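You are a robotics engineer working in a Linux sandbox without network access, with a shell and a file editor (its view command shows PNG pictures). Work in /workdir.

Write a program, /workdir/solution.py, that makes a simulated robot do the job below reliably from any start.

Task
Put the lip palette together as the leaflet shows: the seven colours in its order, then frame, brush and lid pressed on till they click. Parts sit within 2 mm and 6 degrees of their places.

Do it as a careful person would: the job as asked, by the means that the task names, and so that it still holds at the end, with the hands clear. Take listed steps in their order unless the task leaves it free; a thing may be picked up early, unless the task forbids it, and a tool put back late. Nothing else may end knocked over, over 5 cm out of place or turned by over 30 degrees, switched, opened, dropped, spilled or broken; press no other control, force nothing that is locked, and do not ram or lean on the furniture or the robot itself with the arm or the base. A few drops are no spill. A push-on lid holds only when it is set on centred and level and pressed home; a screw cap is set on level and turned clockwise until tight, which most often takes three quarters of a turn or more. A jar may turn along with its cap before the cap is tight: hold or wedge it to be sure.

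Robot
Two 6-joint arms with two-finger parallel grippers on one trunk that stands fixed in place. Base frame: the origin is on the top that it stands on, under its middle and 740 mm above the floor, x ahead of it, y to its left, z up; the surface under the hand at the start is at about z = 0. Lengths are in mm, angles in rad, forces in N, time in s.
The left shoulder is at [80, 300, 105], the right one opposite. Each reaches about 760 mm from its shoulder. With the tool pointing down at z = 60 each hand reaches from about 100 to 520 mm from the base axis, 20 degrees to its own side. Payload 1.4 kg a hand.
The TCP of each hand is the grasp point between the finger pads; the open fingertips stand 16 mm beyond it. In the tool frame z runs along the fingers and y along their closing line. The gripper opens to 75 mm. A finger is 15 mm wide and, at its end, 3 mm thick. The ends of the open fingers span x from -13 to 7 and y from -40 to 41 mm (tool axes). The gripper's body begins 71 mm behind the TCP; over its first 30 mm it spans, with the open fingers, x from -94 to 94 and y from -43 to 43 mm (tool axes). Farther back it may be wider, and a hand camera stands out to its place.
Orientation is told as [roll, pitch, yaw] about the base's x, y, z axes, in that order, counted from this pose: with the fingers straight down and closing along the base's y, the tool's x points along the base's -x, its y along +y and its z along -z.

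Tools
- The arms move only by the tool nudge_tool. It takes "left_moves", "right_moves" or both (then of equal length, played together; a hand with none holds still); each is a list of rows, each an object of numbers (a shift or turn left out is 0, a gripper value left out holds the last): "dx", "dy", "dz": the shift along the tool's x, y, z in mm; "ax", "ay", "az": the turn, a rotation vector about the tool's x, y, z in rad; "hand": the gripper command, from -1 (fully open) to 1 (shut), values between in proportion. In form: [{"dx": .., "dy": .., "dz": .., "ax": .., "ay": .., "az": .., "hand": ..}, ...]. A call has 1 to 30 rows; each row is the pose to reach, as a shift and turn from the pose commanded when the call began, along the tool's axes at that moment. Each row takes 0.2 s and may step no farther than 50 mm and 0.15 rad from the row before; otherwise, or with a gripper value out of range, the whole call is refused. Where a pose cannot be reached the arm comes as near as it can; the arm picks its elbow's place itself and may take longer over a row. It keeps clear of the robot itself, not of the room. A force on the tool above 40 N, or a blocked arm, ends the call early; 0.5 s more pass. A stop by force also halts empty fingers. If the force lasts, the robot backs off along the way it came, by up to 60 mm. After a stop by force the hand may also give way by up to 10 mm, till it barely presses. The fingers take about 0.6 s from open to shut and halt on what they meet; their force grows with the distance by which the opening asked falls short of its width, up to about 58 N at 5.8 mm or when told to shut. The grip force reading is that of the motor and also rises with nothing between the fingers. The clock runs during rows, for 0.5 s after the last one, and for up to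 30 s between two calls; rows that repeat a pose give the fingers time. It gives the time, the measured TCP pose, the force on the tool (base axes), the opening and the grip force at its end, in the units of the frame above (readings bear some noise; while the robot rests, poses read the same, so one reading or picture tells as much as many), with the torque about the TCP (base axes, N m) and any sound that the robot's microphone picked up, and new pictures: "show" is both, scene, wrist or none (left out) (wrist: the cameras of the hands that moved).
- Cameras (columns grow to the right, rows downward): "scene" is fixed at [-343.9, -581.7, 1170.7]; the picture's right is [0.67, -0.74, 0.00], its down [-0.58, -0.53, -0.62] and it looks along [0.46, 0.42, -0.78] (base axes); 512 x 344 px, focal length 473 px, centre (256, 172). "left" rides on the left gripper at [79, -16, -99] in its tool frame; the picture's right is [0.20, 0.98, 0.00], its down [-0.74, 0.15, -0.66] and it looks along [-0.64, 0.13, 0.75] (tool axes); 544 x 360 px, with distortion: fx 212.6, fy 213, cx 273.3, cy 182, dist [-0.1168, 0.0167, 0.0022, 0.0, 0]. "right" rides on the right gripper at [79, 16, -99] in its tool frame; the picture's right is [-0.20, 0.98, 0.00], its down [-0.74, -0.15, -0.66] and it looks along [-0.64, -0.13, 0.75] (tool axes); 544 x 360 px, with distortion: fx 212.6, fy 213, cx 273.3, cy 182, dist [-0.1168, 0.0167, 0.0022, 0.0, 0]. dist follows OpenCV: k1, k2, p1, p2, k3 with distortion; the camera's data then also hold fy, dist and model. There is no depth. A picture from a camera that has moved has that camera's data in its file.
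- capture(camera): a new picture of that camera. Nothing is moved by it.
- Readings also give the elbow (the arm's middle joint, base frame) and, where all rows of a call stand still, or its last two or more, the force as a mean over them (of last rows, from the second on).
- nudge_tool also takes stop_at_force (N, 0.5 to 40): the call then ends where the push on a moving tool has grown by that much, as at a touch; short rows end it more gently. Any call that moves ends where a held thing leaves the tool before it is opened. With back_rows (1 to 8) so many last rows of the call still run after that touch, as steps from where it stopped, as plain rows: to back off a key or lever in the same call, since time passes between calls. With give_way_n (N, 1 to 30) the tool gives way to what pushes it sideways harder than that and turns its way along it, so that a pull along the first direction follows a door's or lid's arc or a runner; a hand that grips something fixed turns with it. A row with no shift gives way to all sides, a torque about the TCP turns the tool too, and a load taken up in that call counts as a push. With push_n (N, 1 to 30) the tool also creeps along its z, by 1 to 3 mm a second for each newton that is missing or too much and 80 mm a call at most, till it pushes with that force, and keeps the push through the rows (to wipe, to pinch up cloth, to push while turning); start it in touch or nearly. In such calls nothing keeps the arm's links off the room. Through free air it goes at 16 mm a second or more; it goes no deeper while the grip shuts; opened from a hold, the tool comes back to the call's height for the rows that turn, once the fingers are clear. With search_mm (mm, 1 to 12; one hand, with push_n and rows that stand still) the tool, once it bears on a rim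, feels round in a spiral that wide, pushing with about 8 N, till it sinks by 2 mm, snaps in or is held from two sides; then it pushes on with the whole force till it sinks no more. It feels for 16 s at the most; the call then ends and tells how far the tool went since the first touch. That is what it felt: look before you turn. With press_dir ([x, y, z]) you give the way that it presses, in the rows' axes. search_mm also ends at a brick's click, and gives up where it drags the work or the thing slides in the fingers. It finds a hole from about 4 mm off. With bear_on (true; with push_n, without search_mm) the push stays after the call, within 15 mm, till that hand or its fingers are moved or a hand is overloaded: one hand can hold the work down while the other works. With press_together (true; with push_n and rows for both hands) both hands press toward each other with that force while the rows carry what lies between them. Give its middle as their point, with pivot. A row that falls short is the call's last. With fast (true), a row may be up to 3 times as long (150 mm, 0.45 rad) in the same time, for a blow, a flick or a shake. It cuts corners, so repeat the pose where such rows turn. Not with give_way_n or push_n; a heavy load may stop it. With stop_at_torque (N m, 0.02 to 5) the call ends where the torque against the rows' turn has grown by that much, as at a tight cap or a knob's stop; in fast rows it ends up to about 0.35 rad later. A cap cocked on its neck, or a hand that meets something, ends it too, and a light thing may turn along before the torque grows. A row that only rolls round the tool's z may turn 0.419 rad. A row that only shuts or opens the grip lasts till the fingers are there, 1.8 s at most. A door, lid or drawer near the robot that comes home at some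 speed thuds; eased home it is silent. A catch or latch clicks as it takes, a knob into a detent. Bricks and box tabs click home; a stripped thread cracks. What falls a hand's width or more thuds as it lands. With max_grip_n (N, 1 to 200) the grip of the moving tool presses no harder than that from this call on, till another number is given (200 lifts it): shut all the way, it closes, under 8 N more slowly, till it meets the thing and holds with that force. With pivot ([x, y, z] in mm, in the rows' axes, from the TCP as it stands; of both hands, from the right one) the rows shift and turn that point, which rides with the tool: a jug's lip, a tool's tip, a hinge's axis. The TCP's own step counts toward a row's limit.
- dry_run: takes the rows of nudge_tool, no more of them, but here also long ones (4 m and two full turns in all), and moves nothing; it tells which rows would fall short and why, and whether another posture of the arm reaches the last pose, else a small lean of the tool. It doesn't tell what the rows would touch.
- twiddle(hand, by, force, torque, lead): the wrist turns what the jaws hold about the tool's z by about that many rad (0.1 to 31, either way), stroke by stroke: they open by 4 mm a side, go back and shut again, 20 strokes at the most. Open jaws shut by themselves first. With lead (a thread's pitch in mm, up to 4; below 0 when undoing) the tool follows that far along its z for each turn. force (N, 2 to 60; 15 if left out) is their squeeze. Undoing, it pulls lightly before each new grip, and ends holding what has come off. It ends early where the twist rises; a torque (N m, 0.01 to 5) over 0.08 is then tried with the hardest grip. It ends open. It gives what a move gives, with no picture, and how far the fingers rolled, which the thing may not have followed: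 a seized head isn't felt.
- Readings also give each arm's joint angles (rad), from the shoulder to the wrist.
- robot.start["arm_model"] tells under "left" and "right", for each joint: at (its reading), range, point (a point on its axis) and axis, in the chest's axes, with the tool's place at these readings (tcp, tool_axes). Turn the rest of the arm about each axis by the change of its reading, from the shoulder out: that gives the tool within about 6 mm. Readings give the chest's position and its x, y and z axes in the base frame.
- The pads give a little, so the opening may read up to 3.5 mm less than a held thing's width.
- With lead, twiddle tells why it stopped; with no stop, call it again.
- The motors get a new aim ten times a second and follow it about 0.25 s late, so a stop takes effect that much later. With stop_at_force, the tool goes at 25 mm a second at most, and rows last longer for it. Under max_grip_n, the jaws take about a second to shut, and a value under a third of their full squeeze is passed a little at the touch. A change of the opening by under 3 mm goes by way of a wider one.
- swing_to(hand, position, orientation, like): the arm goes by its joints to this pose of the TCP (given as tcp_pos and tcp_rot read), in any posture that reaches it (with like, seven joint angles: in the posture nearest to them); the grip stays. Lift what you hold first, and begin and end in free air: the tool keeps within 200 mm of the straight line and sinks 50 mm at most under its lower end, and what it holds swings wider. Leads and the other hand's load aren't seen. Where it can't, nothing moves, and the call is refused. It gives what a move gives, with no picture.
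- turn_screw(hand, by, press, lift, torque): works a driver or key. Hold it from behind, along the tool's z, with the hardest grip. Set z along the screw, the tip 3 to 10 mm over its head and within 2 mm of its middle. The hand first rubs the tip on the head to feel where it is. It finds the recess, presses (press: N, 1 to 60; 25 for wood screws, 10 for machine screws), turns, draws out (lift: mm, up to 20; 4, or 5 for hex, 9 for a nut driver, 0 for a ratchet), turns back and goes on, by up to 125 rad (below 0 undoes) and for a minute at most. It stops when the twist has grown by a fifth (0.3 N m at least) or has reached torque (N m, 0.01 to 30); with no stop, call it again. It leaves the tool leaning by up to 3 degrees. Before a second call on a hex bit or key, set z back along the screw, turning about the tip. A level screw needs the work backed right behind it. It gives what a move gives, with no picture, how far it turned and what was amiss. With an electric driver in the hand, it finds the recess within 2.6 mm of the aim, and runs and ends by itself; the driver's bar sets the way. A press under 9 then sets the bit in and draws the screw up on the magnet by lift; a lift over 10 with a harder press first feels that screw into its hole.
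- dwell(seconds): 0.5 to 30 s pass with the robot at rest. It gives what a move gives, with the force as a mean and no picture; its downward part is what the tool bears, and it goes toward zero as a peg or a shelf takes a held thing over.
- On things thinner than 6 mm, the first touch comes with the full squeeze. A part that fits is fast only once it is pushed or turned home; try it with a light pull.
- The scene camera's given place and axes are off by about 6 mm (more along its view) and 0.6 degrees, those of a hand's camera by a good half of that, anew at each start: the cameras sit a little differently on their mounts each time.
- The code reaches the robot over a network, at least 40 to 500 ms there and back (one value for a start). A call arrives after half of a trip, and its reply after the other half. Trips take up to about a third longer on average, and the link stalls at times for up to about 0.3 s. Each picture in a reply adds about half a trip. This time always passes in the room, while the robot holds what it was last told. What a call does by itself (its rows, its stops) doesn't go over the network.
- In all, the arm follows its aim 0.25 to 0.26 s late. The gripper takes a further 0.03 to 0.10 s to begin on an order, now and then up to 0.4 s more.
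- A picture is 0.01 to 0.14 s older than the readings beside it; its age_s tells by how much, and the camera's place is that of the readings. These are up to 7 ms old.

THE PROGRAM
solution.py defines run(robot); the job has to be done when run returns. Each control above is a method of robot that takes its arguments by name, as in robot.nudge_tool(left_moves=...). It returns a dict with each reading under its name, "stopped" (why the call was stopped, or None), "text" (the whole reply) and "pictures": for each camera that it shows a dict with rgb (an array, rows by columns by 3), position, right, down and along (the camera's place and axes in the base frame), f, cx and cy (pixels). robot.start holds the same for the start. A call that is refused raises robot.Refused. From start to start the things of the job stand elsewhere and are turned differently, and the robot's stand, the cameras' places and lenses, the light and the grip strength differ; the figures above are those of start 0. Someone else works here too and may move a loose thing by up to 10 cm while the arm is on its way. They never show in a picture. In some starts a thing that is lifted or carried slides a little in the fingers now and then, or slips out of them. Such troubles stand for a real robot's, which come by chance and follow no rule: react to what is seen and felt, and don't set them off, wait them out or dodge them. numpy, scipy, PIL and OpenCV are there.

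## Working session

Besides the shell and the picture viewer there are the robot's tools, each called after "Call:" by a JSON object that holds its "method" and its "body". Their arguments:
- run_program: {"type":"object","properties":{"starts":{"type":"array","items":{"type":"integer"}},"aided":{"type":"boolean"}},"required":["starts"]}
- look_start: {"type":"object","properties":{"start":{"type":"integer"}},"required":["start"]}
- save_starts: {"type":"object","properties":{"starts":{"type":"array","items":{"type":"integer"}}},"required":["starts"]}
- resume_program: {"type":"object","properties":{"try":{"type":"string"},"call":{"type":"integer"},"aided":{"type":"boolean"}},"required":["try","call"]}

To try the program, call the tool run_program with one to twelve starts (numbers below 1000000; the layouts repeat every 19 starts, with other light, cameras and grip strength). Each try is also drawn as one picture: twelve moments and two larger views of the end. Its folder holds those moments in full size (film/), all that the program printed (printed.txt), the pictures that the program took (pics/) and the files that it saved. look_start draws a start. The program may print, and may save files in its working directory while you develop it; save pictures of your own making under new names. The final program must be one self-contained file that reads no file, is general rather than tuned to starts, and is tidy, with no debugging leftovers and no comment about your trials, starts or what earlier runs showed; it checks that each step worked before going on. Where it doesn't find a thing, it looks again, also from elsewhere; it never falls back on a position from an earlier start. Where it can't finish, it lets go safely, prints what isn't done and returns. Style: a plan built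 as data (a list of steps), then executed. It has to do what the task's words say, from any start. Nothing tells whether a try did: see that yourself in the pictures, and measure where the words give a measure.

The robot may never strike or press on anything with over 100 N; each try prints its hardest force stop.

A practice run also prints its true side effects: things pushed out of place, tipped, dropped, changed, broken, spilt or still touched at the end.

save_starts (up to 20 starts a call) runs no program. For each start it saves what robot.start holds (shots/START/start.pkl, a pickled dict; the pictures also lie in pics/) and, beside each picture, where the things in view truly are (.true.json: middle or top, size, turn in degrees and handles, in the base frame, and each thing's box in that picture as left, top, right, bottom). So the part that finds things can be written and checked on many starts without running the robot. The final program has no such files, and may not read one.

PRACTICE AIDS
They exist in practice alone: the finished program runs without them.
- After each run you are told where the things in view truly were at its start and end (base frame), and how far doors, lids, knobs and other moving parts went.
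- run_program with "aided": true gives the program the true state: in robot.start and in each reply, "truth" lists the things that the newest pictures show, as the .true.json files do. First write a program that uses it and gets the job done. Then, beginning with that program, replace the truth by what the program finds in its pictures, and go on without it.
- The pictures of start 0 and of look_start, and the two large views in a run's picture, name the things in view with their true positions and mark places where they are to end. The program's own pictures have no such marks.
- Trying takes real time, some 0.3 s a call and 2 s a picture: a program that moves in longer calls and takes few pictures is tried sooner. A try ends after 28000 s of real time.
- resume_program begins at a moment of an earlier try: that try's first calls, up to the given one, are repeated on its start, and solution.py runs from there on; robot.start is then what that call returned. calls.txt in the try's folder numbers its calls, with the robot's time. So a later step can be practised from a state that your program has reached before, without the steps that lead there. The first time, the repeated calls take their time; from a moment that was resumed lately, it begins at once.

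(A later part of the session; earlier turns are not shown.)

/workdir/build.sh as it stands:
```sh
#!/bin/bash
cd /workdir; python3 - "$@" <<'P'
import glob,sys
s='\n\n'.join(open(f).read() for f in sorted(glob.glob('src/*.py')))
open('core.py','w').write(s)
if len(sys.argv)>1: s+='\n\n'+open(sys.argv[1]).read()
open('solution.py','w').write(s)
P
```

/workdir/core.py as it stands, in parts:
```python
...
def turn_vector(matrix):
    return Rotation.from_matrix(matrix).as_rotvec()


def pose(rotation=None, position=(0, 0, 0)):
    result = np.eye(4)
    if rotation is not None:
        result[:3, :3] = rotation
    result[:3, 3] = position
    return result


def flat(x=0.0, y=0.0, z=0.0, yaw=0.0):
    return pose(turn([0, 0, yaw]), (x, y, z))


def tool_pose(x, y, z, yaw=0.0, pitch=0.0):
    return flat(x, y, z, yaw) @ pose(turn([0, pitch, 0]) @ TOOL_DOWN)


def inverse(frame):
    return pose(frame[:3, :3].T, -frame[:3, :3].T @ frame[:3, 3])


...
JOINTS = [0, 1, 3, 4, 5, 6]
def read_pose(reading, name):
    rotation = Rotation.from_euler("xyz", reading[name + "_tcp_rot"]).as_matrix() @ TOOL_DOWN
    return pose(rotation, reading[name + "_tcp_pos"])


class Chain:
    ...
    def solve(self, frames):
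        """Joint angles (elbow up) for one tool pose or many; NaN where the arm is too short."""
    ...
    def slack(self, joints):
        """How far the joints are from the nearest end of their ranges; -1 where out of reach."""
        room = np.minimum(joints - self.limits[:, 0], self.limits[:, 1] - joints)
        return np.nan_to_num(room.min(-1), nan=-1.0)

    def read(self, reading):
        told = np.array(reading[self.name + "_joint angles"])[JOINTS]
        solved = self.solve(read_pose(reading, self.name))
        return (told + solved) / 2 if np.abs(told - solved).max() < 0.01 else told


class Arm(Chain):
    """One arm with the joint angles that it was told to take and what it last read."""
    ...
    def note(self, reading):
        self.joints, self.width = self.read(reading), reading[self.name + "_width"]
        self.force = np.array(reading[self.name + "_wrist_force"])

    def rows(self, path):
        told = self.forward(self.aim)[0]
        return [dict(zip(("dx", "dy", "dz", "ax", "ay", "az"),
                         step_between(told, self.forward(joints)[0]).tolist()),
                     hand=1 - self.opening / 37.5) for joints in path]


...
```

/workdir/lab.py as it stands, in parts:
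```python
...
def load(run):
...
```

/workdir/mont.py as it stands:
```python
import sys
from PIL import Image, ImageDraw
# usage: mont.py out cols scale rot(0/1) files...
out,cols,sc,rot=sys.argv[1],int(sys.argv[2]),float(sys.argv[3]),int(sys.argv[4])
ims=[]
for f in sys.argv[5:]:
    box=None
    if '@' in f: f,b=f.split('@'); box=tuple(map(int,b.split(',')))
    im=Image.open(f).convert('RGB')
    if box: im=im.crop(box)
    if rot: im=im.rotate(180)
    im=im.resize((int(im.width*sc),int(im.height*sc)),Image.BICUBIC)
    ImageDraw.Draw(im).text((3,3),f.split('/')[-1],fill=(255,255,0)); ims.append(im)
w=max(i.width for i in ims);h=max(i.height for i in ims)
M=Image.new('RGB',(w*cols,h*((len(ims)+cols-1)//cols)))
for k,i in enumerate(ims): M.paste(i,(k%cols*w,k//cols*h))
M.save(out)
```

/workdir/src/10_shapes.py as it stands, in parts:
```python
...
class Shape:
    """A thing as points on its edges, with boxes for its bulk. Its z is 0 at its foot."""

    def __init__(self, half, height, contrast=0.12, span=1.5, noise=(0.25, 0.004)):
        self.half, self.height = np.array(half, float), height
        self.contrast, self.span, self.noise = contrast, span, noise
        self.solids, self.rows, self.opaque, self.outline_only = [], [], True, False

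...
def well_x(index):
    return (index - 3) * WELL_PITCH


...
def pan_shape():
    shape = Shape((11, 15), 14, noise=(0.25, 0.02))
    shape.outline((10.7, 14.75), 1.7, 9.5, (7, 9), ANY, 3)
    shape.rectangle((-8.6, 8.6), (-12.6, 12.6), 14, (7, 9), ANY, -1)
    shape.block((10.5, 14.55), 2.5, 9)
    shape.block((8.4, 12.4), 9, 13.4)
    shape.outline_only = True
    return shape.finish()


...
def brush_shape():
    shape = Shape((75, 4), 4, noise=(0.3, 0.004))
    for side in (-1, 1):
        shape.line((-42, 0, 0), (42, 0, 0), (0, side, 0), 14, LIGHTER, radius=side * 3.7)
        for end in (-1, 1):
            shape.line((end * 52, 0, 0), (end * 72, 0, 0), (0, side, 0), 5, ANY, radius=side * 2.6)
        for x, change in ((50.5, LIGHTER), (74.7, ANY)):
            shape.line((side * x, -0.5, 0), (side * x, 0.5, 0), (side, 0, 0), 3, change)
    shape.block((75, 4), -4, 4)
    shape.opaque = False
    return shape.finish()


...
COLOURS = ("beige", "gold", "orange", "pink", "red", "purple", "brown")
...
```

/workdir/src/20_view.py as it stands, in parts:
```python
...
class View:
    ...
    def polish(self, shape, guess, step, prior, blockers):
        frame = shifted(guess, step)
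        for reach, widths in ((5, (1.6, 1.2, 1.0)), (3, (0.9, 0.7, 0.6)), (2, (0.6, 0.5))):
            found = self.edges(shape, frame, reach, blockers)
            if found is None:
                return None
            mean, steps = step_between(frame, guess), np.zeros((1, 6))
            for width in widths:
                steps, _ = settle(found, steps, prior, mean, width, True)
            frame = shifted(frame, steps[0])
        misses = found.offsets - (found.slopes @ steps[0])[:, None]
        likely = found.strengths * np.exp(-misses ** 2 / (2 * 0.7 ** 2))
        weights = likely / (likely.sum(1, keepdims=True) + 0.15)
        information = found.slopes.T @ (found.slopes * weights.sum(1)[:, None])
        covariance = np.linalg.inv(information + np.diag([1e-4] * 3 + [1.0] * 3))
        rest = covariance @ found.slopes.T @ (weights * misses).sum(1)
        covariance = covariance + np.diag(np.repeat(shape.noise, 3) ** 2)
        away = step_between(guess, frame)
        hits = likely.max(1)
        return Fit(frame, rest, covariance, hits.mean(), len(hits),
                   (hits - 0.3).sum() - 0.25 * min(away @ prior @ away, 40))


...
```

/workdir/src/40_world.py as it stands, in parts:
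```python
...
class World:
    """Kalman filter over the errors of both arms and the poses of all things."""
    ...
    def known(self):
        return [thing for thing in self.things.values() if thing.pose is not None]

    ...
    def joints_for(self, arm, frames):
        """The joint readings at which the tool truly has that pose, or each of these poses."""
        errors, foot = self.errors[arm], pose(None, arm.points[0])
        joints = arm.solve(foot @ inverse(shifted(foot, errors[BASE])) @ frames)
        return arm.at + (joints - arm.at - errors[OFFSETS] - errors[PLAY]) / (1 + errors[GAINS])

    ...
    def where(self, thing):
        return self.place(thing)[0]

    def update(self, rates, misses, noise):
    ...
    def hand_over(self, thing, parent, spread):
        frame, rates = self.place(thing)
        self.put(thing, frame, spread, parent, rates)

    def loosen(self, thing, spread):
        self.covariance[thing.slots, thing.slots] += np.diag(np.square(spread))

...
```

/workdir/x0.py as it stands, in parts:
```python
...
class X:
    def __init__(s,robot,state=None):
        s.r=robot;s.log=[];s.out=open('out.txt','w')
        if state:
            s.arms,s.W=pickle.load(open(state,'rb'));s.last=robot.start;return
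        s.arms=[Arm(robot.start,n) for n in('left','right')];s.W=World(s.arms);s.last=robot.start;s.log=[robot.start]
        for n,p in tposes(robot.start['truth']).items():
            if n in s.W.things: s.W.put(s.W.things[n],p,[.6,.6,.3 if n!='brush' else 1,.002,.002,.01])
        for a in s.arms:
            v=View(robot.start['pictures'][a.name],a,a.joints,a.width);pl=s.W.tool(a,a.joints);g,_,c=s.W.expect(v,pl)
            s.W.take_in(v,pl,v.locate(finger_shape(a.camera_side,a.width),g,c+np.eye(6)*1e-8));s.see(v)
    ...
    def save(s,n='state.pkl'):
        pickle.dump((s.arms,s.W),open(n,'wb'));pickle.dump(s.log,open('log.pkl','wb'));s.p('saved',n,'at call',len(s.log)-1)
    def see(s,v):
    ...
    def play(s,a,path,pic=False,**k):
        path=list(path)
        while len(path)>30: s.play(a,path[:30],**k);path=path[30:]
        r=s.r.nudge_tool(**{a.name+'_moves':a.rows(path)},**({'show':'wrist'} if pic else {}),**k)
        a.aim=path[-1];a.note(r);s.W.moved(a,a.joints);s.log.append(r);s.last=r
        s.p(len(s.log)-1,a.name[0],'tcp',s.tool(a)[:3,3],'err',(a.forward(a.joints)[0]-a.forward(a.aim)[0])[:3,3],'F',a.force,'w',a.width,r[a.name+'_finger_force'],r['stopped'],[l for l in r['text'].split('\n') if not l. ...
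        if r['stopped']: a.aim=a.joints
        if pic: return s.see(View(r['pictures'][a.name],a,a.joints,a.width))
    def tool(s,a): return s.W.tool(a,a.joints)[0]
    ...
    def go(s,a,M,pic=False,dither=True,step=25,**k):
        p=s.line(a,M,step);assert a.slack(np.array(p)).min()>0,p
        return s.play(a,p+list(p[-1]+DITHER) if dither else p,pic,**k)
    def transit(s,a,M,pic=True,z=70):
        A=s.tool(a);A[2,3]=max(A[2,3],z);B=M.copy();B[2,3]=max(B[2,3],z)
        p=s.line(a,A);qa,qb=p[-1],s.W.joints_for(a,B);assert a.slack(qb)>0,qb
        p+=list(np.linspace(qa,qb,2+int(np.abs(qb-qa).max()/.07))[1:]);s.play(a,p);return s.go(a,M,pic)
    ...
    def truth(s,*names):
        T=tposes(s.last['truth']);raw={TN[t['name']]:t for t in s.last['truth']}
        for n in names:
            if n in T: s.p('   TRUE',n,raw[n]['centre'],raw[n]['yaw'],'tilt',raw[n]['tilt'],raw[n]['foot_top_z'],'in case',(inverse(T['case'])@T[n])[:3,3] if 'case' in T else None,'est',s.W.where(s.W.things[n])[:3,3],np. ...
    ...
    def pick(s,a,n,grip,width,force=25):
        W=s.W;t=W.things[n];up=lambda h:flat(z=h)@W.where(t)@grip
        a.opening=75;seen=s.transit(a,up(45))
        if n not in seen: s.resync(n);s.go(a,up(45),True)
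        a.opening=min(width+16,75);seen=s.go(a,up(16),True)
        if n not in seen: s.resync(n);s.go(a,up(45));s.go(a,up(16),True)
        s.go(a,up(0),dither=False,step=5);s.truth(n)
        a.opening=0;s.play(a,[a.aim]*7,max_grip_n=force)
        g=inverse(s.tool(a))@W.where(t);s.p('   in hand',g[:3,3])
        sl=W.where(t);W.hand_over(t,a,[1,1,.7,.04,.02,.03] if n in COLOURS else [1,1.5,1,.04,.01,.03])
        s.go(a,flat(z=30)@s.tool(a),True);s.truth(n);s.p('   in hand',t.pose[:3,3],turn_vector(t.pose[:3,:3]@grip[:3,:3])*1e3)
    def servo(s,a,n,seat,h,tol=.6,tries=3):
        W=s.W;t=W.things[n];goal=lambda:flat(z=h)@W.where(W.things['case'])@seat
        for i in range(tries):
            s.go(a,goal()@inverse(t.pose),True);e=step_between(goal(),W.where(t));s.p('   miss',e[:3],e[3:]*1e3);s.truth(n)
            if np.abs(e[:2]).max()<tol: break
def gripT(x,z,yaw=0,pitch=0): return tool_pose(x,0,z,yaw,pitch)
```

```bash
cd /workdir && cut -c1-230 $(ls -d runs/* | tail -1)/out.txt
```

```text
   see second q0.58 n34 m0|gold q0.69 n39 m5|red q0.57 n38 m4|purple q0.69 n41 m5|brown q0.84 n45 m1
   see frame q0.74 n51 m1|lid q0.69 n68 m2|brush q0.81 n58 m2|first  q0.56 n36 m3
1 r tcp [ 260.5 -468.3  130.5] err [0.5 1.8 0.5] F [ 1.5 -1.8  0.5] w 74.7 0.1 None [] {}
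2 r tcp [ 261.7 -470.8  129.5] err [ 1.7 -0.8 -0.5] F [ 1.7 -1.8  2.1] w 74.7 0.1 None [] {}
   see frame q0.65 n48 m3|lid q0.76 n25 m0|brush q0.80 n20 m1|first  q0.62 n26 m1
3 l tcp [297.   75.9  68.5] err [-0.  -0.  -1.5] F [ 3.  -2.6  1. ] w 74.8 0.1 None [] {}
4 l tcp [296.9  76.6  64.8] err [-0.1  0.6 -1.3] F [ 0.1  1.  -0.2] w 74.8 0.1 None [] {}
   see case q0.58 n145 m4|second q0.58 n23 m2|beige q0.68 n47 m6|orange q0.74 n32 m1|purple q0.80 n17 m2
5 l tcp [297.6  76.2  37.2] err [-0.   0.6  0. ] F [ 1.  -2.1  0.2] w 46.3 0.1 None [] {}
   see case q0.68 n54 m0|second q0.60 n19 m2|beige q0.69 n39 m5|orange q0.69 n18 m2
6 l tcp [297.5  74.4  23.6] err [-0.2 -1.5  2.4] F [-0.1 -0.6  1.4] w 46.3 0.1 None [] {}
   TRUE beige [297.0, 76.0, 7.0] -106.0 tilt 0 [0.0, 14.0] in case [-104.8  116.8    0. ] est [297.6  75.9   0.2] -106.1
7 l tcp [297.5  75.4  21.5] err [-0.2 -0.6  0.3] F [ 0.7  0.1 -0.3] w 29.2 21.7 None [] {}
   in hand [ 0.6 -0.1 21.3]
8 l tcp [298.   74.6  50.5] err [ 0.5 -0.8 -1.1] F [ 0.5 -0.1  0.8] w 29.0 21.5 None [] {}
   see case q0.61 n78 m3|second q0.61 n21 m0|beige q0.73 n25 m2|orange q0.69 n23 m2
   TRUE beige [298.0, 75.0, 36.0] -106.0 tilt 0 [29.0, 43.0] in case [-103.6  117.6   29. ] est [298.8  76.   29.7] -105.7
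   in hand [ 1.   0.1 21. ] [ 1.8 -1.6 -4.3]
9 l tcp [195.6  24.9  70. ] err [ 0.6  0.4 -0.1] F [ 0.3 -0.8  0.7] w 29.0 21.3 None [] {}
10 l tcp [195.2  24.6  51.9] err [ 0.3 -0.1 -1. ] F [ 0.7 -0.9  0.4] w 29.0 20.9 None [] {}
   see case q0.54 n139 m5|second q0.63 n16 m1|beige q0.60 n25 m3
   TRUE beige [193.0, 25.0, 35.0] -77.0 tilt 1 [28.0, 42.0] in case [-80.5   3.6  28. ] est [192.9  26.3  29.5] -76.3
   TRUE case [209.0, -54.0, 5.0] -76.0 tilt 0 [0.0, 9.0] in case [0. 0. 0.] est [208.6 -54.2  -0. ] -76.1
11 l tcp [195.1  25.4  32.5] err [-0.2  1.  -2. ] F [-0.5  0.6 -0.4] w 29.0 20.8 None [] {}
   see case q0.56 n120 m2|second q0.60 n14 m1|beige q0.66 n24 m4
   miss [-1.1  0.5 -1.6] [0.6 0.3 0.1]
   TRUE beige [196.0, 26.0, 17.0] -76.0 tilt 1 [10.0, 25.0] in case [-80.8   6.7  10. ] est [195.2  27.2  12.4] -76.1
12 l tcp [195.   25.1  32.5] err [-0.5  1.  -1.3] F [0.  1.3 0.1] w 29.0 21.4 None [] {}
   see case q0.56 n119 m4|second q0.57 n14 m1|beige q0.68 n24 m3
   miss [-1.6  0.  -1.2] [-1.8  1.5 -0.6]
   TRUE beige [196.0, 26.0, 18.0] -76.0 tilt 1 [11.0, 25.0] in case [-80.8   6.7  11. ] est [194.6  27.6  12.9] -76.1
13 l tcp [195.8  23.   33. ] err [ 0.2 -0.9 -0.5] F [ 0.4 -1.3  0.1] w 29.0 21.4 None [] {}
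   see case q0.56 n122 m1|second q0.61 n14 m0|beige q0.79 n24 m1
   miss [ 0.7 -0.1 -0.5] [0.6 1.6 3.6]
   TRUE beige [196.0, 24.0, 18.0] -76.0 tilt 1 [11.0, 26.0] in case [-78.8   6.3  11. ] est [195.1  25.4  13.6] -75.9
14 l tcp [196.9  22.5  30. ] err [ 1.1 -1.4  6.7] F [ 1.1 -4.7  5. ] w 29.0 21.4 None [] {}
   see case q0.59 n121 m3|beige q0.78 n24 m1
   TRUE beige [196.0, 23.0, 16.0] -76.0 tilt 1 [9.0, 23.0] in case [-77.9   6.    9. ] est [195.7  24.3  10.9] -75.9
   TRUE case [209.0, -54.0, 5.0] -76.0 tilt 0 [0.0, 9.0] in case [0. 0. 0.] est [208.7 -54.    0. ] -76.1
15 l tcp [195.9  22.4  30.6] err [ 0.5 -1.1  7.2] F [ 0.2 -0.1  0.1] w 39.9 0.1 None [] {}
16 l tcp [195.1  23.4  64.5] err [-0.8  1.  -1.2] F [ 0.1  0.1 -0.2] w 39.9 0.0 None [] {}
   see case q0.53 n183 m4|second q0.61 n17 m0|beige q0.72 n47 m4
   TRUE beige [196.0, 23.0, 14.0] -76.0 tilt 13 [5.0, 23.0] in case [-77.9   6.    5. ] est [194.8  23.4  11. ] -75.9
   TRUE case [209.0, -54.0, 5.0] -76.0 tilt 0 [0.0, 9.0] in case [0. 0. 0.] est [208.7 -54.   -0. ] -76.1
  result [-78.4   5.2  10.9]
17 l tcp [375.7 401.2  71.1] err [ 0.3 -2.2  0.9] F [3.6 1.9 0.8] w 75.2 0.1 None [] {}
18 l tcp [375.  404.1  65.8] err [-0.7  0.7 -0.2] F [ 0.4 -0.7  0.1] w 75.2 0.0 None [] {}
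   see second q0.58 n17 m1|gold q0.71 n47 m2|red q0.67 n54 m11
19 l tcp [375.8 403.   37.3] err [-0.2 -0.5  0.3] F [1.4 0.6 0.8] w 46.0 0.0 None [] {}
   see second q0.57 n19 m1|gold q0.74 n40 m1|red q0.77 n48 m7
20 l tcp [376.  403.8  23.3] err [0.2 0.2 2.2] F [0.7 0.5 0.3] w 46.0 0.0 None [] {}
   TRUE gold [376.0, 403.0, 7.0] -178.0 tilt 0 [0.0, 14.0] in case [-403.   272.6    0. ] est [375.8 403.6   0.1] -178.1
21 l tcp [375.5 403.9  20.8] err [-0.4  0.3 -0.3] F [-0.1 -0.2  0.2] w 29.1 21.0 None [] {}
   in hand [-0.3 -0.3 20.7]
22 l tcp [375.2 403.3  49.7] err [-0.4 -0.6 -1.1] F [-0.6 -0.7 -0.5] w 29.1 21.9 None [] {}
   see second q0.56 n23 m1|gold q0.78 n23 m1|red q0.81 n54 m4
   TRUE gold [376.0, 403.0, 35.0] -178.0 tilt 0 [28.0, 42.0] in case [-403.   272.6   28. ] est [375.3 403.5  29.7] -178.1
   in hand [-0.3  0.  20.1] [-5.3 -2.2  3.9]
23 l tcp [201.7  -0.8  68.3] err [ 0.3  0.4 -1.5] F [ 1.9 -3.8  0.3] w 29.1 21.2 None [] {}
24 l tcp [200.9   0.7  49.7] err [-0.7  0.7 -2.5] F [-1.   0.4 -0.6] w 29.1 21.7 None [] {}
   see case q0.56 n145 m3|beige q0.80 n47 m2|gold q0.69 n25 m3
   TRUE gold [201.0, 0.0, 37.0] 104.0 tilt 2 [29.0, 44.0] in case [-54.3   5.3  29. ] est [201.3   0.5  30. ] 104.1
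   TRUE case [209.0, -54.0, 5.0] -76.0 tilt 0 [0.0, 9.0] in case [0. 0. 0.] est [208.7 -54.    0. ] -76.1
25 l tcp [201.    0.6  32.2] err [-1.   1.  -1.4] F [ 0.4  2.2 -0.1] w 29.1 21.4 None [] {}
   see case q0.58 n137 m2|beige q0.71 n47 m3|gold q0.63 n15 m2
   miss [ 1.2  0.4 -1.2] [-4.6 -5.6  2. ]
   TRUE gold [201.0, 1.0, 20.0] 104.0 tilt 1 [12.0, 27.0] in case [-55.3   5.5  12. ] est [200.8   0.9  13. ] 104.0
26 l tcp [202.4   0.3  31.5] err [ 0.3  0.6 -1.9] F [-0.3  1.  -0.1] w 29.1 21.3 None [] {}
   see case q0.59 n140 m3|beige q0.72 n47 m3|gold q0.70 n14 m1
   miss [ 0.2 -0.1 -1.8] [-4.  -0.2 -0.6]
   TRUE gold [202.0, 0.0, 19.0] 104.0 tilt 1 [12.0, 26.0] in case [-54.1   6.3  12. ] est [201.6   0.2  12.4] 103.9
27 l tcp [202.8  -0.7  26.4] err [ 0.7 -0.5  3.1] F [-0.2 -0.5  0.8] w 29.1 21.5 None [] {}
   see case q0.58 n133 m3|beige q0.75 n47 m1
   TRUE gold [202.0, 0.0, 14.0] 104.0 tilt 1 [7.0, 21.0] in case [-54.1   6.3   7. ] est [201.7  -0.3   7.1] 103.9
   TRUE case [209.0, -54.0, 5.0] -76.0 tilt 0 [0.0, 9.0] in case [0. 0. 0.] est [208.7 -53.9   0. ] -76.1
28 l tcp [203.   -0.4  25.2] err [ 1.5 -0.4  2. ] F [-0.3 -0.2  0.5] w 40.5 0.4 None [] {}
29 l tcp [202.8   0.9  59. ] err [-0.2  1.2 -1.2] F [-0.7  1.6 -0.7] w 40.5 0.0 None [] {}
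   see case q0.55 n171 m5|beige q0.77 n47 m1|gold q0.73 n36 m5
   TRUE gold [202.0, 0.0, 12.0] 104.0 tilt 0 [5.0, 19.0] in case [-54.1   6.3   5. ] est [201.4  -0.2   7.7] 104.3
   TRUE case [209.0, -54.0, 5.0] -76.0 tilt 0 [0.0, 9.0] in case [0. 0. 0.] est [208.7 -53.9   0. ] -76.1
  result [-53.9   5.9   7.5]
30 l tcp [172.4 168.6  70.7] err [-0.6 -2.4  0.7] F [ 0.8 -2.2  1.2] w 74.8 0.0 None [] {}
31 l tcp [173.7 170.7  65.4] err [ 0.3 -0.2 -0.5] F [-0.2 -0.1 -0.5] w 74.8 0.1 None [] {}
   see second q0.53 n30 m1|orange q0.84 n47 m3|pink q0.81 n20 m2|brown q0.73 n46 m8
32 l tcp [173.8 171.2  36.5] err [ 0.2  0.2 -0.5] F [ 0.5 -0.3 -0.3] w 46.3 0.1 None [] {}
   see second q0.49 n26 m1|beige q0.70 n19 m4|orange q0.85 n39 m3|pink q0.78 n18 m2|brown q0.81 n46 m4
33 l tcp [174.3 171.7  22.4] err [0.9 0.7 1.3] F [-1.1  0.1  0.4] w 46.3 0.1 None [] {}
   TRUE orange [173.0, 171.0, 7.0] 100.0 tilt 0 [0.0, 14.0] in case [-227.    19.5    0. ] est [173.5 171.   -0. ] 99.9
34 l tcp [174.6 171.7  21.2] err [1.2 0.8 0.2] F [-0.8 -0.1  0.8] w 28.9 21.5 None [] {}
   in hand [-0.6 -1.2 21.2]
35 l tcp [173.2 170.8  50.5] err [-1.4 -0.9 -0.8] F [ 0.  -0.4  0.3] w 28.9 21.0 None [] {}
   see second q0.51 n29 m1|orange q0.83 n23 m2|pink q0.83 n20 m0|brown q0.79 n46 m3
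   TRUE orange [173.0, 170.0, 36.0] 100.0 tilt 0 [29.0, 43.0] in case [-226.1   19.3   29. ] est [172.8 170.4  29.2] 99.8
   in hand [ 0.  -0.2 21.6] [-3.2 -1.9 -0.7]
36 l tcp [209.8 -23.1  69.1] err [ 1.6  3.1 -0.8] F [-2.8  5.3 -1.2] w 28.9 21.1 None [] {}
37 l tcp [207.9 -26.1  52.4] err [-0.3  0.4 -1.5] F [-0.8  0.4 -1.1] w 28.9 21.5 None [] {}
   see case q0.60 n154 m3|beige q0.80 n38 m1|gold q0.71 n47 m6|orange q0.50 n24 m8
   TRUE orange [209.0, -27.0, 37.0] 104.0 tilt 1 [30.0, 44.0] in case [-26.2   6.5  30. ] est [207.9 -25.8  30.7] 104.4
   TRUE case [209.0, -54.0, 5.0] -76.0 tilt 0 [0.0, 9.0] in case [0. 0. 0.] est [208.6 -54.    0.1] -76.1
38 l tcp [208.  -26.2  32.9] err [-0.8  0.7 -2.2] F [-0.5  0.9 -0.5] w 28.9 21.6 None [] {}
   see case q0.59 n143 m2|beige q0.83 n38 m1|gold q0.74 n43 m1|orange q0.52 n24 m9
   miss [ 1.5  0.7 -1.2] [-13.3  -2.5   3.5]
   TRUE orange [208.0, -26.0, 18.0] 103.0 tilt 1 [11.0, 25.0] in case [-27.4   5.8  11. ] est [206.9 -25.   13. ] 104.1
39 l tcp [209.3 -26.3  32.2] err [ 0.1  1.  -2. ] F [-0.3  0.5  0.1] w 28.9 21.7 None [] {}
   see case q0.59 n147 m3|beige q0.82 n38 m1|gold q0.79 n44 m0|orange q0.56 n24 m5
   miss [ 1.1  0.2 -1.6] [-3.9 -3.8  2.8]
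   TRUE orange [209.0, -27.0, 17.0] 103.0 tilt 1 [10.0, 25.0] in case [-26.2   6.5  10. ] est [207.5 -25.3  12.6] 104.0
40 l tcp [208.6 -26.7  32.7] err [-0.9  0.9 -1.1] F [-0.9  1.5 -0.8] w 28.9 21.0 None [] {}
   see case q0.61 n145 m5|beige q0.83 n38 m0|gold q0.78 n47 m1|orange q0.53 n24 m7
   miss [ 1.6  0.3 -0.7] [-9.1 -3.9 -0.4]
   TRUE orange [209.0, -27.0, 18.0] 103.0 tilt 1 [10.0, 25.0] in case [-26.2   6.5  10. ] est [207.3 -24.7  13.5] 103.9
41 l tcp [209.1 -28.6  30.2] err [-0.4 -0.8  6.9] F [ 0.7 -1.6  5.8] w 28.9 20.9 None [] {}
   see case q0.59 n146 m3|beige q0.82 n38 m1|gold q0.65 n39 m2|orange q0.47 n24 m7
   TRUE orange [209.0, -28.0, 16.0] 103.0 tilt 1 [9.0, 23.0] in case [-25.2   6.3   9. ] est [207.4 -26.4  11.8] 103.9
   TRUE case [209.0, -54.0, 5.0] -76.0 tilt 0 [0.0, 9.0] in case [0. 0. 0.] est [208.6 -53.9   0.1] -76.1
42 l tcp [208.5 -27.2  26.1] err [-1.1  0.2  2.5] F [-0.1 -0.6  1. ] w 39.8 0.0 None [] {}
43 l tcp [208.6 -26.3  60.4] err [ 0.2  0.9 -0.8] F [-0.9 -0.6 -1. ] w 39.8 0.0 None [] {}
   see case q0.56 n199 m6|beige q0.79 n38 m2|gold q0.57 n47 m9|orange q0.70 n47 m8
   TRUE orange [208.0, -27.0, 13.0] 104.0 tilt 9 [5.0, 22.0] in case [-26.4   5.6   5. ] est [206.6 -24.9  12. ] 104.7
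   TRUE case [209.0, -54.0, 5.0] -76.0 tilt 0 [0.0, 9.0] in case [0. 0. 0.] est [208.6 -53.8   0.1] -76.1
  result [-28.6   5.   11.9]
```

```bash
cd /workdir && ls runs/009_start0/pics | grep png | tr '\n' ' '; cd runs/009_start0/pics; f=($(ls *left.png)); python3 /workdir/mont.py /workdir/tmp/a.png 2 2.2 1 ${f[5]}@100,0,444,260 ${f[7]}@100,0,444,260 ${f[-3]}@100,0,444,260 ${f[-1]}@100,0,444,260
```

```text
000_left.png 000_right.png 000_scene.png 002_right.png 005_left.png 007_left.png 011_left.png 014_left.png 015_left.png 016_left.png 018_left.png 019_left.png 022_left.png 025_left.png 026_left.png 030_left.png 034_left.png 035_left.png 036_left.png 038_left.png 040_left.png 043_left.png 045_left.png 049_left.png 052_left.png 053_left.png 054_left.png 056_left.png 057_left.png 060_left.png 
```

View /workdir/tmp/a.png

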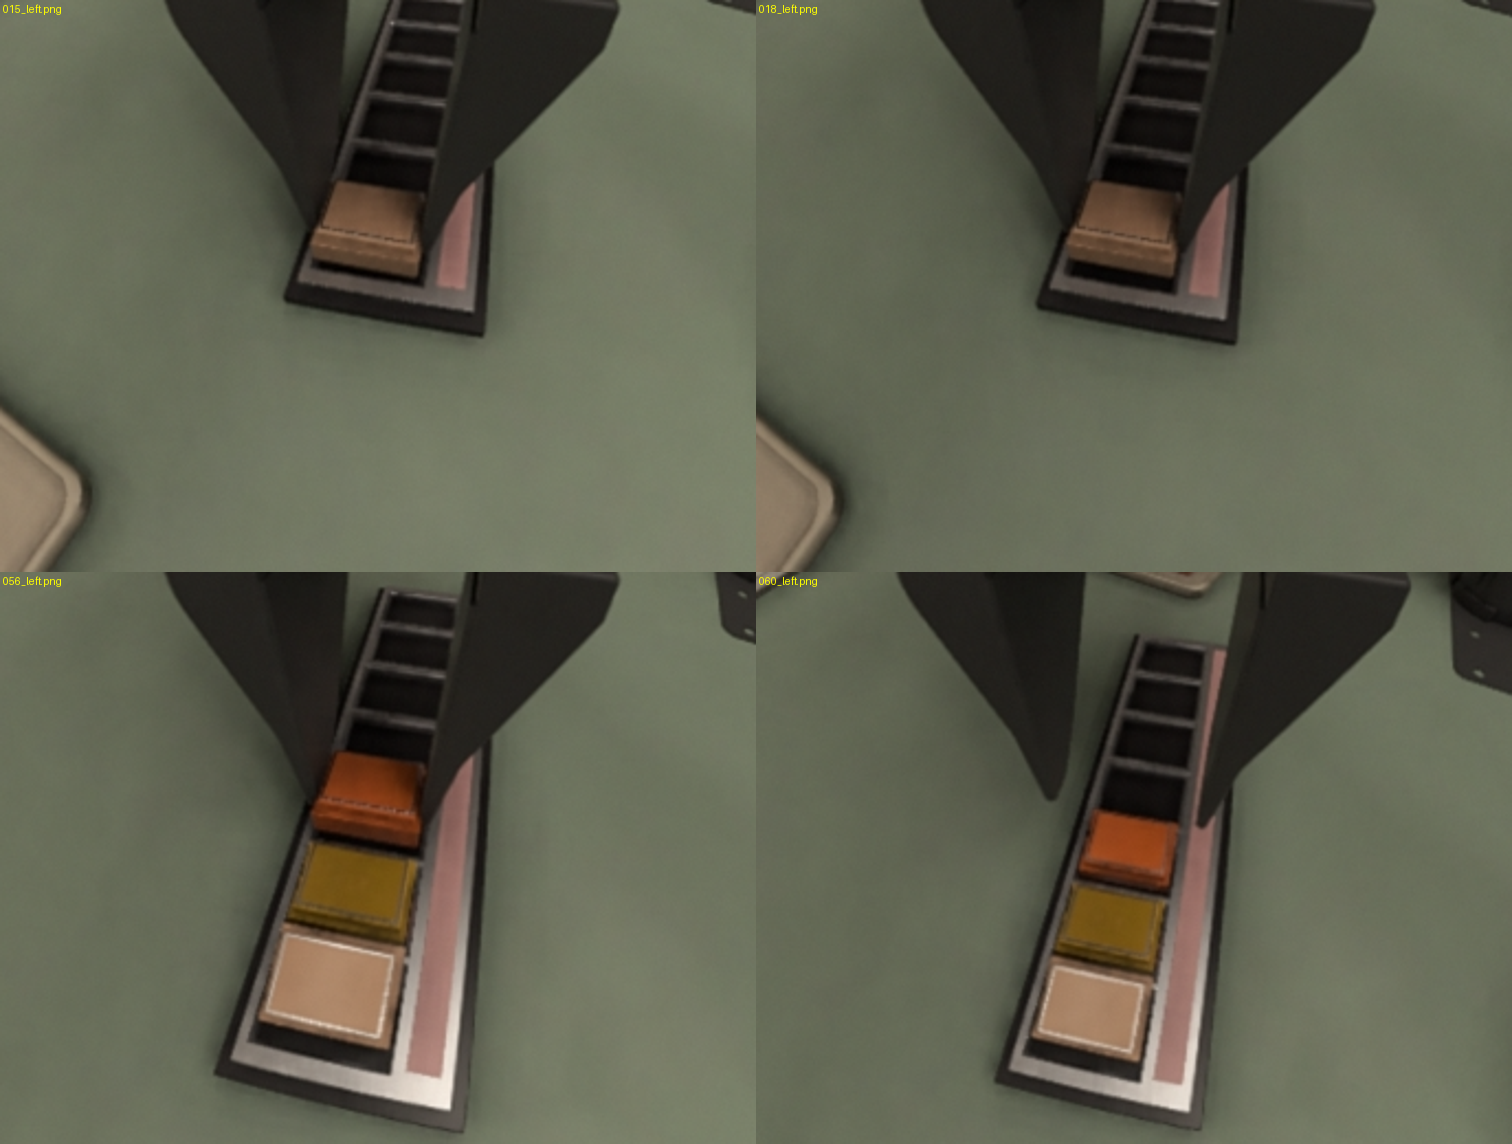

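```bash
cd /workdir
python3 - <<'E'
s=open('src/20_view.py').read()
s=s.replace('''        covariance = covariance + np.diag(np.repeat(shape.noise, 3) ** 2)
''','''        depth = np.r_[inverse(frame)[:3, 3] * shape.scale_doubt, 0, 0, 0]
        covariance = covariance + np.diag(np.repeat(shape.noise, 3) ** 2) + np.outer(depth, depth)
''')
open('src/20_view.py','w').write(s)
s=open('src/10_shapes.py').read()
s=s.replace("noise=(0.25, 0.004)):","noise=(0.25, 0.004), scale_doubt=0.003):").replace("self.contrast, self.span, self.noise = contrast, span, noise","self.contrast, self.span, self.noise, self.scale_doubt = contrast, span, noise, scale_doubt")
s=s.replace("Shape((11, 15), 14, noise=(0.25, 0.02))","Shape((11, 15), 14, noise=(0.25, 0.03), scale_doubt=0.05)")
s=s.replace("Shape((75, 4), 4, noise=(0.3, 0.004))","Shape((75, 4), 4, noise=(0.3, 0.004), scale_doubt=0.01)")
open('src/10_shapes.py','w').write(s)
s=open('src/40_world.py').read()
s=s.replace('''    def loosen(self''','''    def gripped(self, thing, arm):
        """Takes in that the fingers have shut on the thing and so set it square between them."""
        self.hand_over(thing, arm, (0.3, 5, 0.3, 0.2, 0.01, 0.3))
        across = thing.pose[1, :3] * np.sign(thing.pose[1, 1])
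        misses = np.array([-thing.pose[1, 3] * np.sign(thing.pose[1, 1]), across[2], -across[0]])
        self.update(np.eye(self.size)[thing.slots][[1, 3, 5]], misses, np.diag([0.3, 0.015, 0.005]) ** 2)

    def loosen(self''')
open('src/40_world.py','w').write(s)
s=open('x0.py').read()
s=s.replace("s.arms,s.W=pickle.load(open(state,'rb'));s.last=robot.start;return","""d=pickle.load(open(state,'rb'));st=d['start'];s.st=st;s.arms=[Arm(st,n) for n in('left','right')];s.W=W=World(s.arms);s.last=robot.start;s.log=[st]+[{}]*(d['n']-1);W.covariance=d['cov']
            par={None:None,**{a.name:a for a in s.arms},**W.things}
            for a in s.arms: a.aim,a.opening,W.errors[a],W.joints[a]=d[a.name];a.note(robot.start)
            for n,(p,q) in d['things'].items(): W.things[n].pose=p;W.things[n].parent=par[q]
            return
        s.st=robot.start""")
s=s.replace("pickle.dump((s.arms,s.W),open(n,'wb'));","W=s.W;pickle.dump(dict(start=s.st,n=len(s.log),cov=W.covariance,things={t.name:(t.pose,t.parent and t.parent.name) for t in W.known()},**{a.name:(a.aim,a.opening,W.errors[a],W.joints[a]) for a in s.arms}),open(n,'wb'));")
s=s.replace("sl=W.where(t);W.hand_over(t,a,[1,1,.7,.04,.02,.03] if n in COLOURS else [1,1.5,1,.04,.01,.03])","W.gripped(t,a)")
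open('x0.py','w').write(s)
E
cat > e2.py <<'E'
def run(robot):
    x=X(robot);W=x.W;L,R=x.arms;case=W.things['case']
    x.transit(R,tool_pose(260,-470,130,-1.4))
    try:
      for i,n in enumerate(COLOURS):
        t=W.things[n]
        opts=[(gripT(0,21,g),flat(well_x(i),6,5,f)) for g in(0,np.pi) for f in(0,np.pi)]
        grip,seat=max(opts,key=lambda o:min(L.slack(W.joints_for(L,W.where(t)@o[0])),L.slack(W.joints_for(L,W.where(case)@o[1]@o[0]))))
        x.pick(L,n,grip,30)
        off=flat(*[(0,0),(2.5,0),(-2.5,0),(0,2.2),(1.5,0),(0,0),(0,0)][i])
        goal=lambda h,dx=0,dy=0:flat(z=h)@W.where(case)@off@flat(dx,dy)@seat@inverse(t.pose)
        x.transit(L,goal(28));x.truth(n,'case');x.servo(L,n,off@seat,9,.8,2)
        x.go(L,goal(-1.5),False,dither=False,step=3);x.truth(n,'case')
        k=np.arange(1,25);rad=np.interp(k,[0,3,12,24],[0,4.5,4,0])
        x.play(L,[W.joints_for(L,goal(-1.5,r*np.cos(a),.8*r*np.sin(a))) for r,a in zip(rad,k*.9)],True);x.truth(n,'case')
        L.opening=40;x.play(L,[L.aim]*4);W.hand_over(t,case,[1,1,2,.05,.05,.04])
        x.go(L,flat(z=35)@x.tool(L),True);x.truth(n,'case');x.p('  result',t.pose[:3,3],turn_vector(t.pose[:3,:3]@seat[:3,:3])*1e3)
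    finally: x.save()
E
cat x0.py e2.py > tmp/e.py; ./build.sh tmp/e.py
```

```text
(no output)
```

Call:
{"method": "run_program", "body": {"starts": [0], "aided": true}}

```text
start 0: the program crashed; ended at 280 s after 88 calls; force stops 0; side effects: pa brown is still touched; picture: runs/010_start0/film.png
truly, at the start (base frame, mm): palette case middle [209.0, -54.0, 5.0], turned -76.0 degrees; beige colour pan middle [297.0, 76.0, 7.0], turned -106.0 degrees; gold colour pan middle [376.0, 403.0, 7.0], turned -178.0 degrees; orange colour pan middle [173.0, 171.0, 7.0], turned 100.0 degrees; pink colour pan middle [247.0, 303.0, 12.0], turned -124.0 degrees; red colour pan middle [371.0, 328.0, 12.0], turned 93.0 degrees; purple colour pan middle [427.0, 168.0, 12.0], turned 134.0 degrees; brown colour pan middle [343.0, 185.0, 12.0], turned -1.0 degrees; palette frame middle [275.0, -318.0, 15.0], turned -96.0 degrees; lip brush middle [438.0, -334.0, 19.0], turned -96.0 degrees; clear palette lid middle [364.0, -327.0, 13.0], turned -96.0 degrees; cover tray middle [351.0, -325.0, 10.0], turned -96.0 degrees; refill tray middle [345.0, 235.0, 5.0], turned -90.0 degrees; palette leaflet middle [595.0, 39.0, 133.0], turned -89.0 degrees
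truly, at the end (base frame, mm): palette case middle [209.0, -54.0, 5.0], turned -76.0 degrees; beige colour pan middle [196.0, 26.0, 12.0], turned -76.0 degrees; gold colour pan middle [202.0, -1.0, 14.0], turned 104.0 degrees; orange colour pan middle [209.0, -26.0, 12.0], turned 104.0 degrees; pink colour pan middle [215.0, -52.0, 12.0], turned 103.0 degrees; red colour pan middle [221.0, -79.0, 12.0], turned -76.0 degrees; purple colour pan middle [228.0, -105.0, 12.0], turned 104.0 degrees; brown colour pan middle [342.0, 184.0, 40.0], turned -1.0 degrees; palette frame middle [275.0, -318.0, 15.0], turned -96.0 degrees; lip brush middle [438.0, -334.0, 19.0], turned -96.0 degrees; clear palette lid middle [364.0, -327.0, 13.0], turned -96.0 degrees; refill tray middle [345.0, 235.0, 5.0], turned -90.0 degrees; cover tray middle [351.0, -325.0, 10.0], turned -96.0 degrees; palette leaflet middle [595.0, 39.0, 133.0], turned -89.0 degrees
Traceback (most recent call last):
  File "solution.py", line 739, in run
    x.transit(L,goal(28));x.truth(n,'case');x.servo(L,n,off@seat,9,.8,2)
    ~~~~~~~~~^^^^^^^^^^^^
  File "solution.py", line 701, in transit
    p=s.line(a,A);qa,qb=p[-1],s.W.joints_for(a,B);assert a.slack(qb)>0,qb
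                                                         ^^^^^^^^^^^^^
AssertionError: [ 1.2  nan  nan  nan  1.5 -0.1]
```

```bash
cd /workdir && grep -v -e '   see' -e 'TRUE case' $(ls -d runs/* | tail -1)/out.txt | awk '/in hand.*\] \[/{p=1} /result/{print; p=0} p' | grep -v 'tcp.* [67][0-9]\.[0-9 ]\] err' | sed 's/None \[\] {}//; s/   TRUE//' | cut -c1-150
```

```text
   in hand [ 0.7  0.1 21.6] [ 1.4 -1.7 -0.1]
10 l tcp [194.9  24.7  53.2] err [ 0.  -0.2 -1.4] F [0.1 0.8 0.1] w 29.1 21.8 
 beige [194.0, 26.0, 37.0] -76.0 tilt 0 [30.0, 44.0] in case [-81.3   4.8  30. ] est [194.1  26.5  30.5] -75.9
11 l tcp [194.8  25.9  33.5] err [-0.1  0.9 -2.3] F [ 1.5 -2.4  0.9] w 29.1 21.8 
   miss [-1.4  0.8 -2.9] [ 2.7  3.8 -2. ]
 beige [196.0, 27.0, 18.0] -76.0 tilt 0 [11.0, 25.0] in case [-81.7   7.   11. ] est [195.3  27.5  11.2] -76.1
12 l tcp [194.7  26.3  34.5] err [-0.3  1.3 -1.3] F [0.4 0.6 1.1] w 29.1 21.2 
   miss [-1.  -0.2 -1.1] [-1.7  3.1  2. ]
 beige [195.0, 27.0, 20.0] -76.0 tilt 0 [13.0, 27.0] in case [-82.   6.  13.] est [194.5  26.9  13.1] -75.9
13 l tcp [196.3  23.1  29.9] err [ 1.2 -1.9  4.7] F [0.1 1.7 1.5] w 29.1 21.6 
 beige [196.0, 24.0, 16.0] -76.0 tilt 0 [9.0, 23.0] in case [-78.8   6.3   9. ] est [196.1  23.9   8.4] -75.8
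14 l tcp [195.6  24.9  26.6] err [ 0.6 -0.   1.4] F [-0.8  2.1  0.8] w 29.1 21.4 
 beige [196.0, 26.0, 12.0] -76.0 tilt 0 [5.0, 19.0] in case [-80.8   6.7   5. ] est [195.2  25.8   4.8] -76.1
15 l tcp [195.   25.   26.1] err [0.3 0.1 1.2] F [-0.1  0.7  0.8] w 40.3 0.1 
 beige [196.0, 26.0, 12.0] -76.0 tilt 0 [5.0, 19.0] in case [-80.8   6.7   5. ] est [194.7  25.3   5.8] -76.2
  result [-80.4   5.7   5.6] [  7.4 -24.1  -3.1]
   in hand [ 0.9  0.1 21.9] [-2.9  2.6  0.7]
24 l tcp [201.6  -3.4  53.4] err [-0.6  0.1 -1.7] F [-0.5  1.4 -0.4] w 29.3 22.6 
 gold [202.0, -3.0, 38.0] 101.0 tilt 2 [30.0, 45.0] in case [-51.2   5.5  30. ] est [201.7  -2.4  30.6] 104.2
25 l tcp [201.6  -3.   36.2] err [-0.7  0.6  0. ] F [-0.1  0.7 -0.4] w 29.3 22.2 
   miss [ 0.8  0.1 -0.1] [-5.8 -2.1  0.6]
 gold [202.0, -2.0, 21.0] 101.0 tilt 3 [14.0, 29.0] in case [-52.1   5.8  14. ] est [201.7  -1.9  14.2] 104.0
26 l tcp [203.3  -3.2  34.5] err [ 0.9  0.4 -1.6] F [ 0.2  0.1 -0.8] w 29.3 22.6 
   miss [ 0.1 -0.6 -1.5] [-3.4  0.7 -1.9]
 gold [203.0, -3.0, 20.0] 101.0 tilt 2 [12.0, 27.0] in case [-50.9   6.5  12. ] est [202.6  -2.4  12.7] 103.9
27 l tcp [203.7  -3.8  30.6] err [ 1.3 -0.1  5.1] F [-1.3  3.4  2.1] w 29.3 22.5 
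 gold [203.0, -3.0, 16.0] 101.0 tilt 2 [9.0, 24.0] in case [-50.9   6.5   9. ] est [203.3  -2.8   8.8] 104.1
28 l tcp [203.3  -4.3  30.8] err [ 0.9 -0.6  5.3] F [-0.6  0.9  2.3] w 29.3 22.4 
 gold [203.0, -3.0, 16.0] 102.0 tilt 2 [9.0, 24.0] in case [-50.9   6.5   9. ] est [202.7  -3.5   9. ] 103.9
29 l tcp [202.6  -5.   30.2] err [ 0.4 -1.2  4.9] F [0.2 0.6 1.6] w 40.2 0.0 
 gold [203.0, -2.0, 14.0] 104.0 tilt 12 [5.0, 23.0] in case [-51.9   6.8   5. ] est [202.   -3.1   7.8] 104.2
  result [-51.    5.8   7.5] [  3.2 -45.9   4.6]
   in hand [-1.1 -0.  21.8] [-0.5 -0.5 -0.1]
38 l tcp [206.5 -22.1  52.9] err [-0.6  0.7 -2. ] F [-0.4  0.4 -1. ] w 28.9 21.4 
 orange [208.0, -24.0, 38.0] 104.0 tilt 0 [31.0, 45.0] in case [-29.4   6.3  31. ] est [207.8 -24.1  30.6] 104.2
39 l tcp [207.1 -22.7  33.6] err [-0.   0.1 -2.4] F [-0.5  0.4 -0.2] w 28.9 21.5 
   miss [ 0.   0.3 -2.4] [-2.8 -2.3 -3.1]
 orange [207.0, -24.0, 19.0] 103.0 tilt 1 [12.0, 26.0] in case [-29.6   5.3  12. ] est [207.  -23.9  11.7] 103.7
40 l tcp [207.8 -25.1  28.6] err [ 0.6 -2.2  3.2] F [-0.6 -0.5  0.4] w 28.9 21.4 
 orange [208.0, -26.0, 14.0] 103.0 tilt 0 [7.0, 21.0] in case [-27.4   5.8   7. ] est [208.  -26.2   6.8] 103.7
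41 l tcp [207.5 -25.   26.2] err [ 0.3 -2.1  0.8] F [ 0.1 -1.1  0.1] w 28.9 21.5 
 orange [209.0, -26.0, 12.0] 103.0 tilt 0 [5.0, 19.0] in case [-27.2   6.8   5. ] est [208.1 -26.2   4.6] 103.7
42 l tcp [207.3 -23.8  25.7] err [-0.2 -0.8  0.1] F [ 0.2 -0.8 -0.1] w 40.0 0.0 
 orange [209.0, -26.0, 12.0] 104.0 tilt 0 [5.0, 19.0] in case [-27.2   6.8   5. ] est [207.5 -26.    6.3] 104.0
  result [-27.4   5.6   6.1] [  4.  -28.3   1. ]
   in hand [-0.6 -0.  20.6] [-1.2 -2.8  0.2]
51 l tcp [216.6 -50.8  53. ] err [ 0.   0.8 -0.7] F [-0.1  0.7 -1.1] w 29.5 23.4 
 pink [218.0, -52.0, 40.0] 103.0 tilt 1 [33.0, 47.0] in case [ 0.2  9.2 33. ] est [217.1 -52.2  32.2] 104.0
52 l tcp [217.2 -52.1  35. ] err [ 0.6 -0.5  0.3] F [-1.6  3.4 -0.6] w 29.5 23.4 
   miss [-0.4  0.1  0.3] [-3.3 -3.6 -2.9]
 pink [217.0, -53.0, 22.0] 103.0 tilt 1 [15.0, 29.0] in case [ 1.  8. 15.] est [216.6 -52.5  14.4] 103.8
53 l tcp [216.2 -53.1  27.7] err [-0.4 -1.4  3.6] F [ 1.6 -2.6  2.7] w 29.5 23.2 
 pink [217.0, -53.0, 15.0] 103.0 tilt 1 [8.0, 22.0] in case [1. 8. 8.] est [216.2 -53.5   7.2] 103.7
54 l tcp [214.7 -52.3  24.7] err [-2.  -0.6  0.7] F [ 1.3 -1.4  0.5] w 29.5 23.8 
 pink [215.0, -52.0, 12.0] 103.0 tilt 1 [5.0, 19.0] in case [-0.5  6.3  5. ] est [214.5 -52.6   4.8] 103.7
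55 l tcp [214.2 -52.   25.5] err [-2.4 -0.4  0.8] F [-1.   2.1 -0.1] w 40.2 0.2 
 pink [215.0, -52.0, 12.0] 103.0 tilt 0 [5.0, 19.0] in case [-0.5  6.3  5. ] est [214.2 -52.6   6. ] 103.1
  result [0.  5.7 5.9] [ -7.4 -24.  -14.8]
   in hand [ 1.5  0.  21.9] [0.6 1.9 0.1]
64 l tcp [222.1 -81.   54.5] err [ 0.4  0.6 -0.5] F [-0.7  1.5 -0.9] w 29.2 21.2 
 red [223.0, -81.0, 40.0] -76.0 tilt 1 [33.0, 47.0] in case [29.6  7.1 33. ] est [222.3 -80.   32. ] -75.9
65 l tcp [221.2 -82.3  34.6] err [-0.6 -0.6 -1.5] F [ 0.1  0.7 -0.5] w 29.2 21.0 
   miss [ 0.  -0.6 -1.1] [3.  5.7 0.6]
 red [222.0, -81.0, 20.0] -76.0 tilt 1 [13.0, 28.0] in case [29.3  6.1 13. ] est [220.7 -80.3  12.9] -76.0
66 l tcp [221.2 -80.9  28.5] err [-0.6  0.9  2.8] F [ 1.5 -0.9  2.7] w 29.2 21.2 
 red [221.0, -79.0, 14.0] -76.0 tilt 1 [7.0, 22.0] in case [27.2  5.6  7. ] est [220.7 -79.1   6.4] -75.9
67 l tcp [221.6 -80.2  27.2] err [-0.2  1.6  1.5] F [-0.4  1.7  0.2] w 29.2 21.3 
 red [222.0, -79.0, 13.0] -76.0 tilt 1 [6.0, 20.0] in case [27.4  6.6  6. ] est [220.7 -78.5   5.2] -75.9
68 l tcp [220.6 -80.4  25.1] err [-0.8  1.4 -0.6] F [ 1.  -1.5  0.6] w 39.9 0.3 
69 l tcp [220.6 -78.8  59.8] err [-0.1  1.6 -0.4] F [-2.9  4.2 -1. ] w 40.3 0.1 
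 red [221.0, -79.0, 12.0] -76.0 tilt 0 [5.0, 19.0] in case [27.2  5.6  5. ] est [220.6 -79.2   4.4] -75.3
  result [27.4  5.5  4.4] [-11.9  15.7  12.8]
   in hand [ 0.8 -0.  23.4] [ 1.6  6.2 -0.4]
77 l tcp [ 227.  -104.9   57.4] err [-0.7  0.7  1.1] F [-1.8  3.3 -0.4] w 29.0 22.5 
 purple [228.0, -105.0, 41.0] 104.0 tilt 3 [34.0, 49.0] in case [54.1  6.1 34. ] est [ 227.7 -104.3   33.5] 104.1
78 l tcp [ 227.9 -105.4   35.8] err [ 0.   0.2 -1.6] F [-0.3 -1.1 -1. ] w 29.0 22.6 
   miss [ 0.3 -0.  -1.6] [-5.2 -2.7  0.3]
 purple [228.0, -105.0, 20.0] 104.0 tilt 3 [12.0, 28.0] in case [54.1  6.1 12. ] est [ 227.7 -104.5   12.3] 104.0
79 l tcp [ 228.6 -105.    28.1] err [0.6 0.6 1.1] F [ 0.5 -0.9  2.2] w 29.0 22.4 
 purple [228.0, -104.0, 13.0] 104.0 tilt 3 [5.0, 20.0] in case [53.1  6.3  5. ] est [ 228.4 -104.1    4.6] 104.0
80 l tcp [ 228.  -105.5   28.4] err [-0.1  0.1  1.4] F [-0.1 -0.3  0.2] w 29.0 22.4 
 purple [228.0, -105.0, 13.0] 104.0 tilt 3 [5.0, 21.0] in case [54.1  6.1  5. ] est [ 227.9 -104.7    5.1] 104.0
81 l tcp [ 228.1 -105.3   28.1] err [-0.   0.4  0.8] F [-0.5  1.5  0.3] w 40.2 0.1 
 purple [228.0, -105.0, 12.0] 104.0 tilt 0 [5.0, 19.0] in case [54.1  6.1  5. ] est [ 227.5 -105.1    5.4] 103.9
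  result [54.3  5.7  5.5] [  8.6 -19.6  -1.5]
   in hand [ 0.8  0.  20.9] [-0.5  2.9  0.1]
saved state.pkl at call 88
```

```bash
cd /workdir && cat > e1.py <<'E'
import pickle
def run(robot):
    log=[]
    for name,s in(('left',1),('right',-1)):
      a=Arm(robot.start,name)
      def play(path):
        r=robot.nudge_tool(**{name+'_moves':a.rows(path)});a.aim=path[-1];a.note(r);return r
      SG=np.array([1,1,-1,1,1,1])
      for base in (tool_pose(330,200*s,70,-.5*s),tool_pose(240,-110*s,70,-1.2*s))[:2 if s>0 else 1]:
        q=a.solve(base);play(list(np.linspace(a.aim,q,20)[1:]));l=[]
        for A in list(range(0,24,3))+list(range(24,-24,-3))+list(range(-24,25,3)):
            r=play([q+SG*A*1e-3]);l.append((A,(a.solve(read_pose(r,name))-q)*1e3*SG,(np.array(r[name+'_joint angles'])[JOINTS]-q)*1e3*SG))
        log.append(l)
      play(list(np.linspace(a.aim,a.at,20)[1:]))
    pickle.dump(log,open('log.pkl','wb'))
E
./build.sh e1.py
```

```text
(no output)
```

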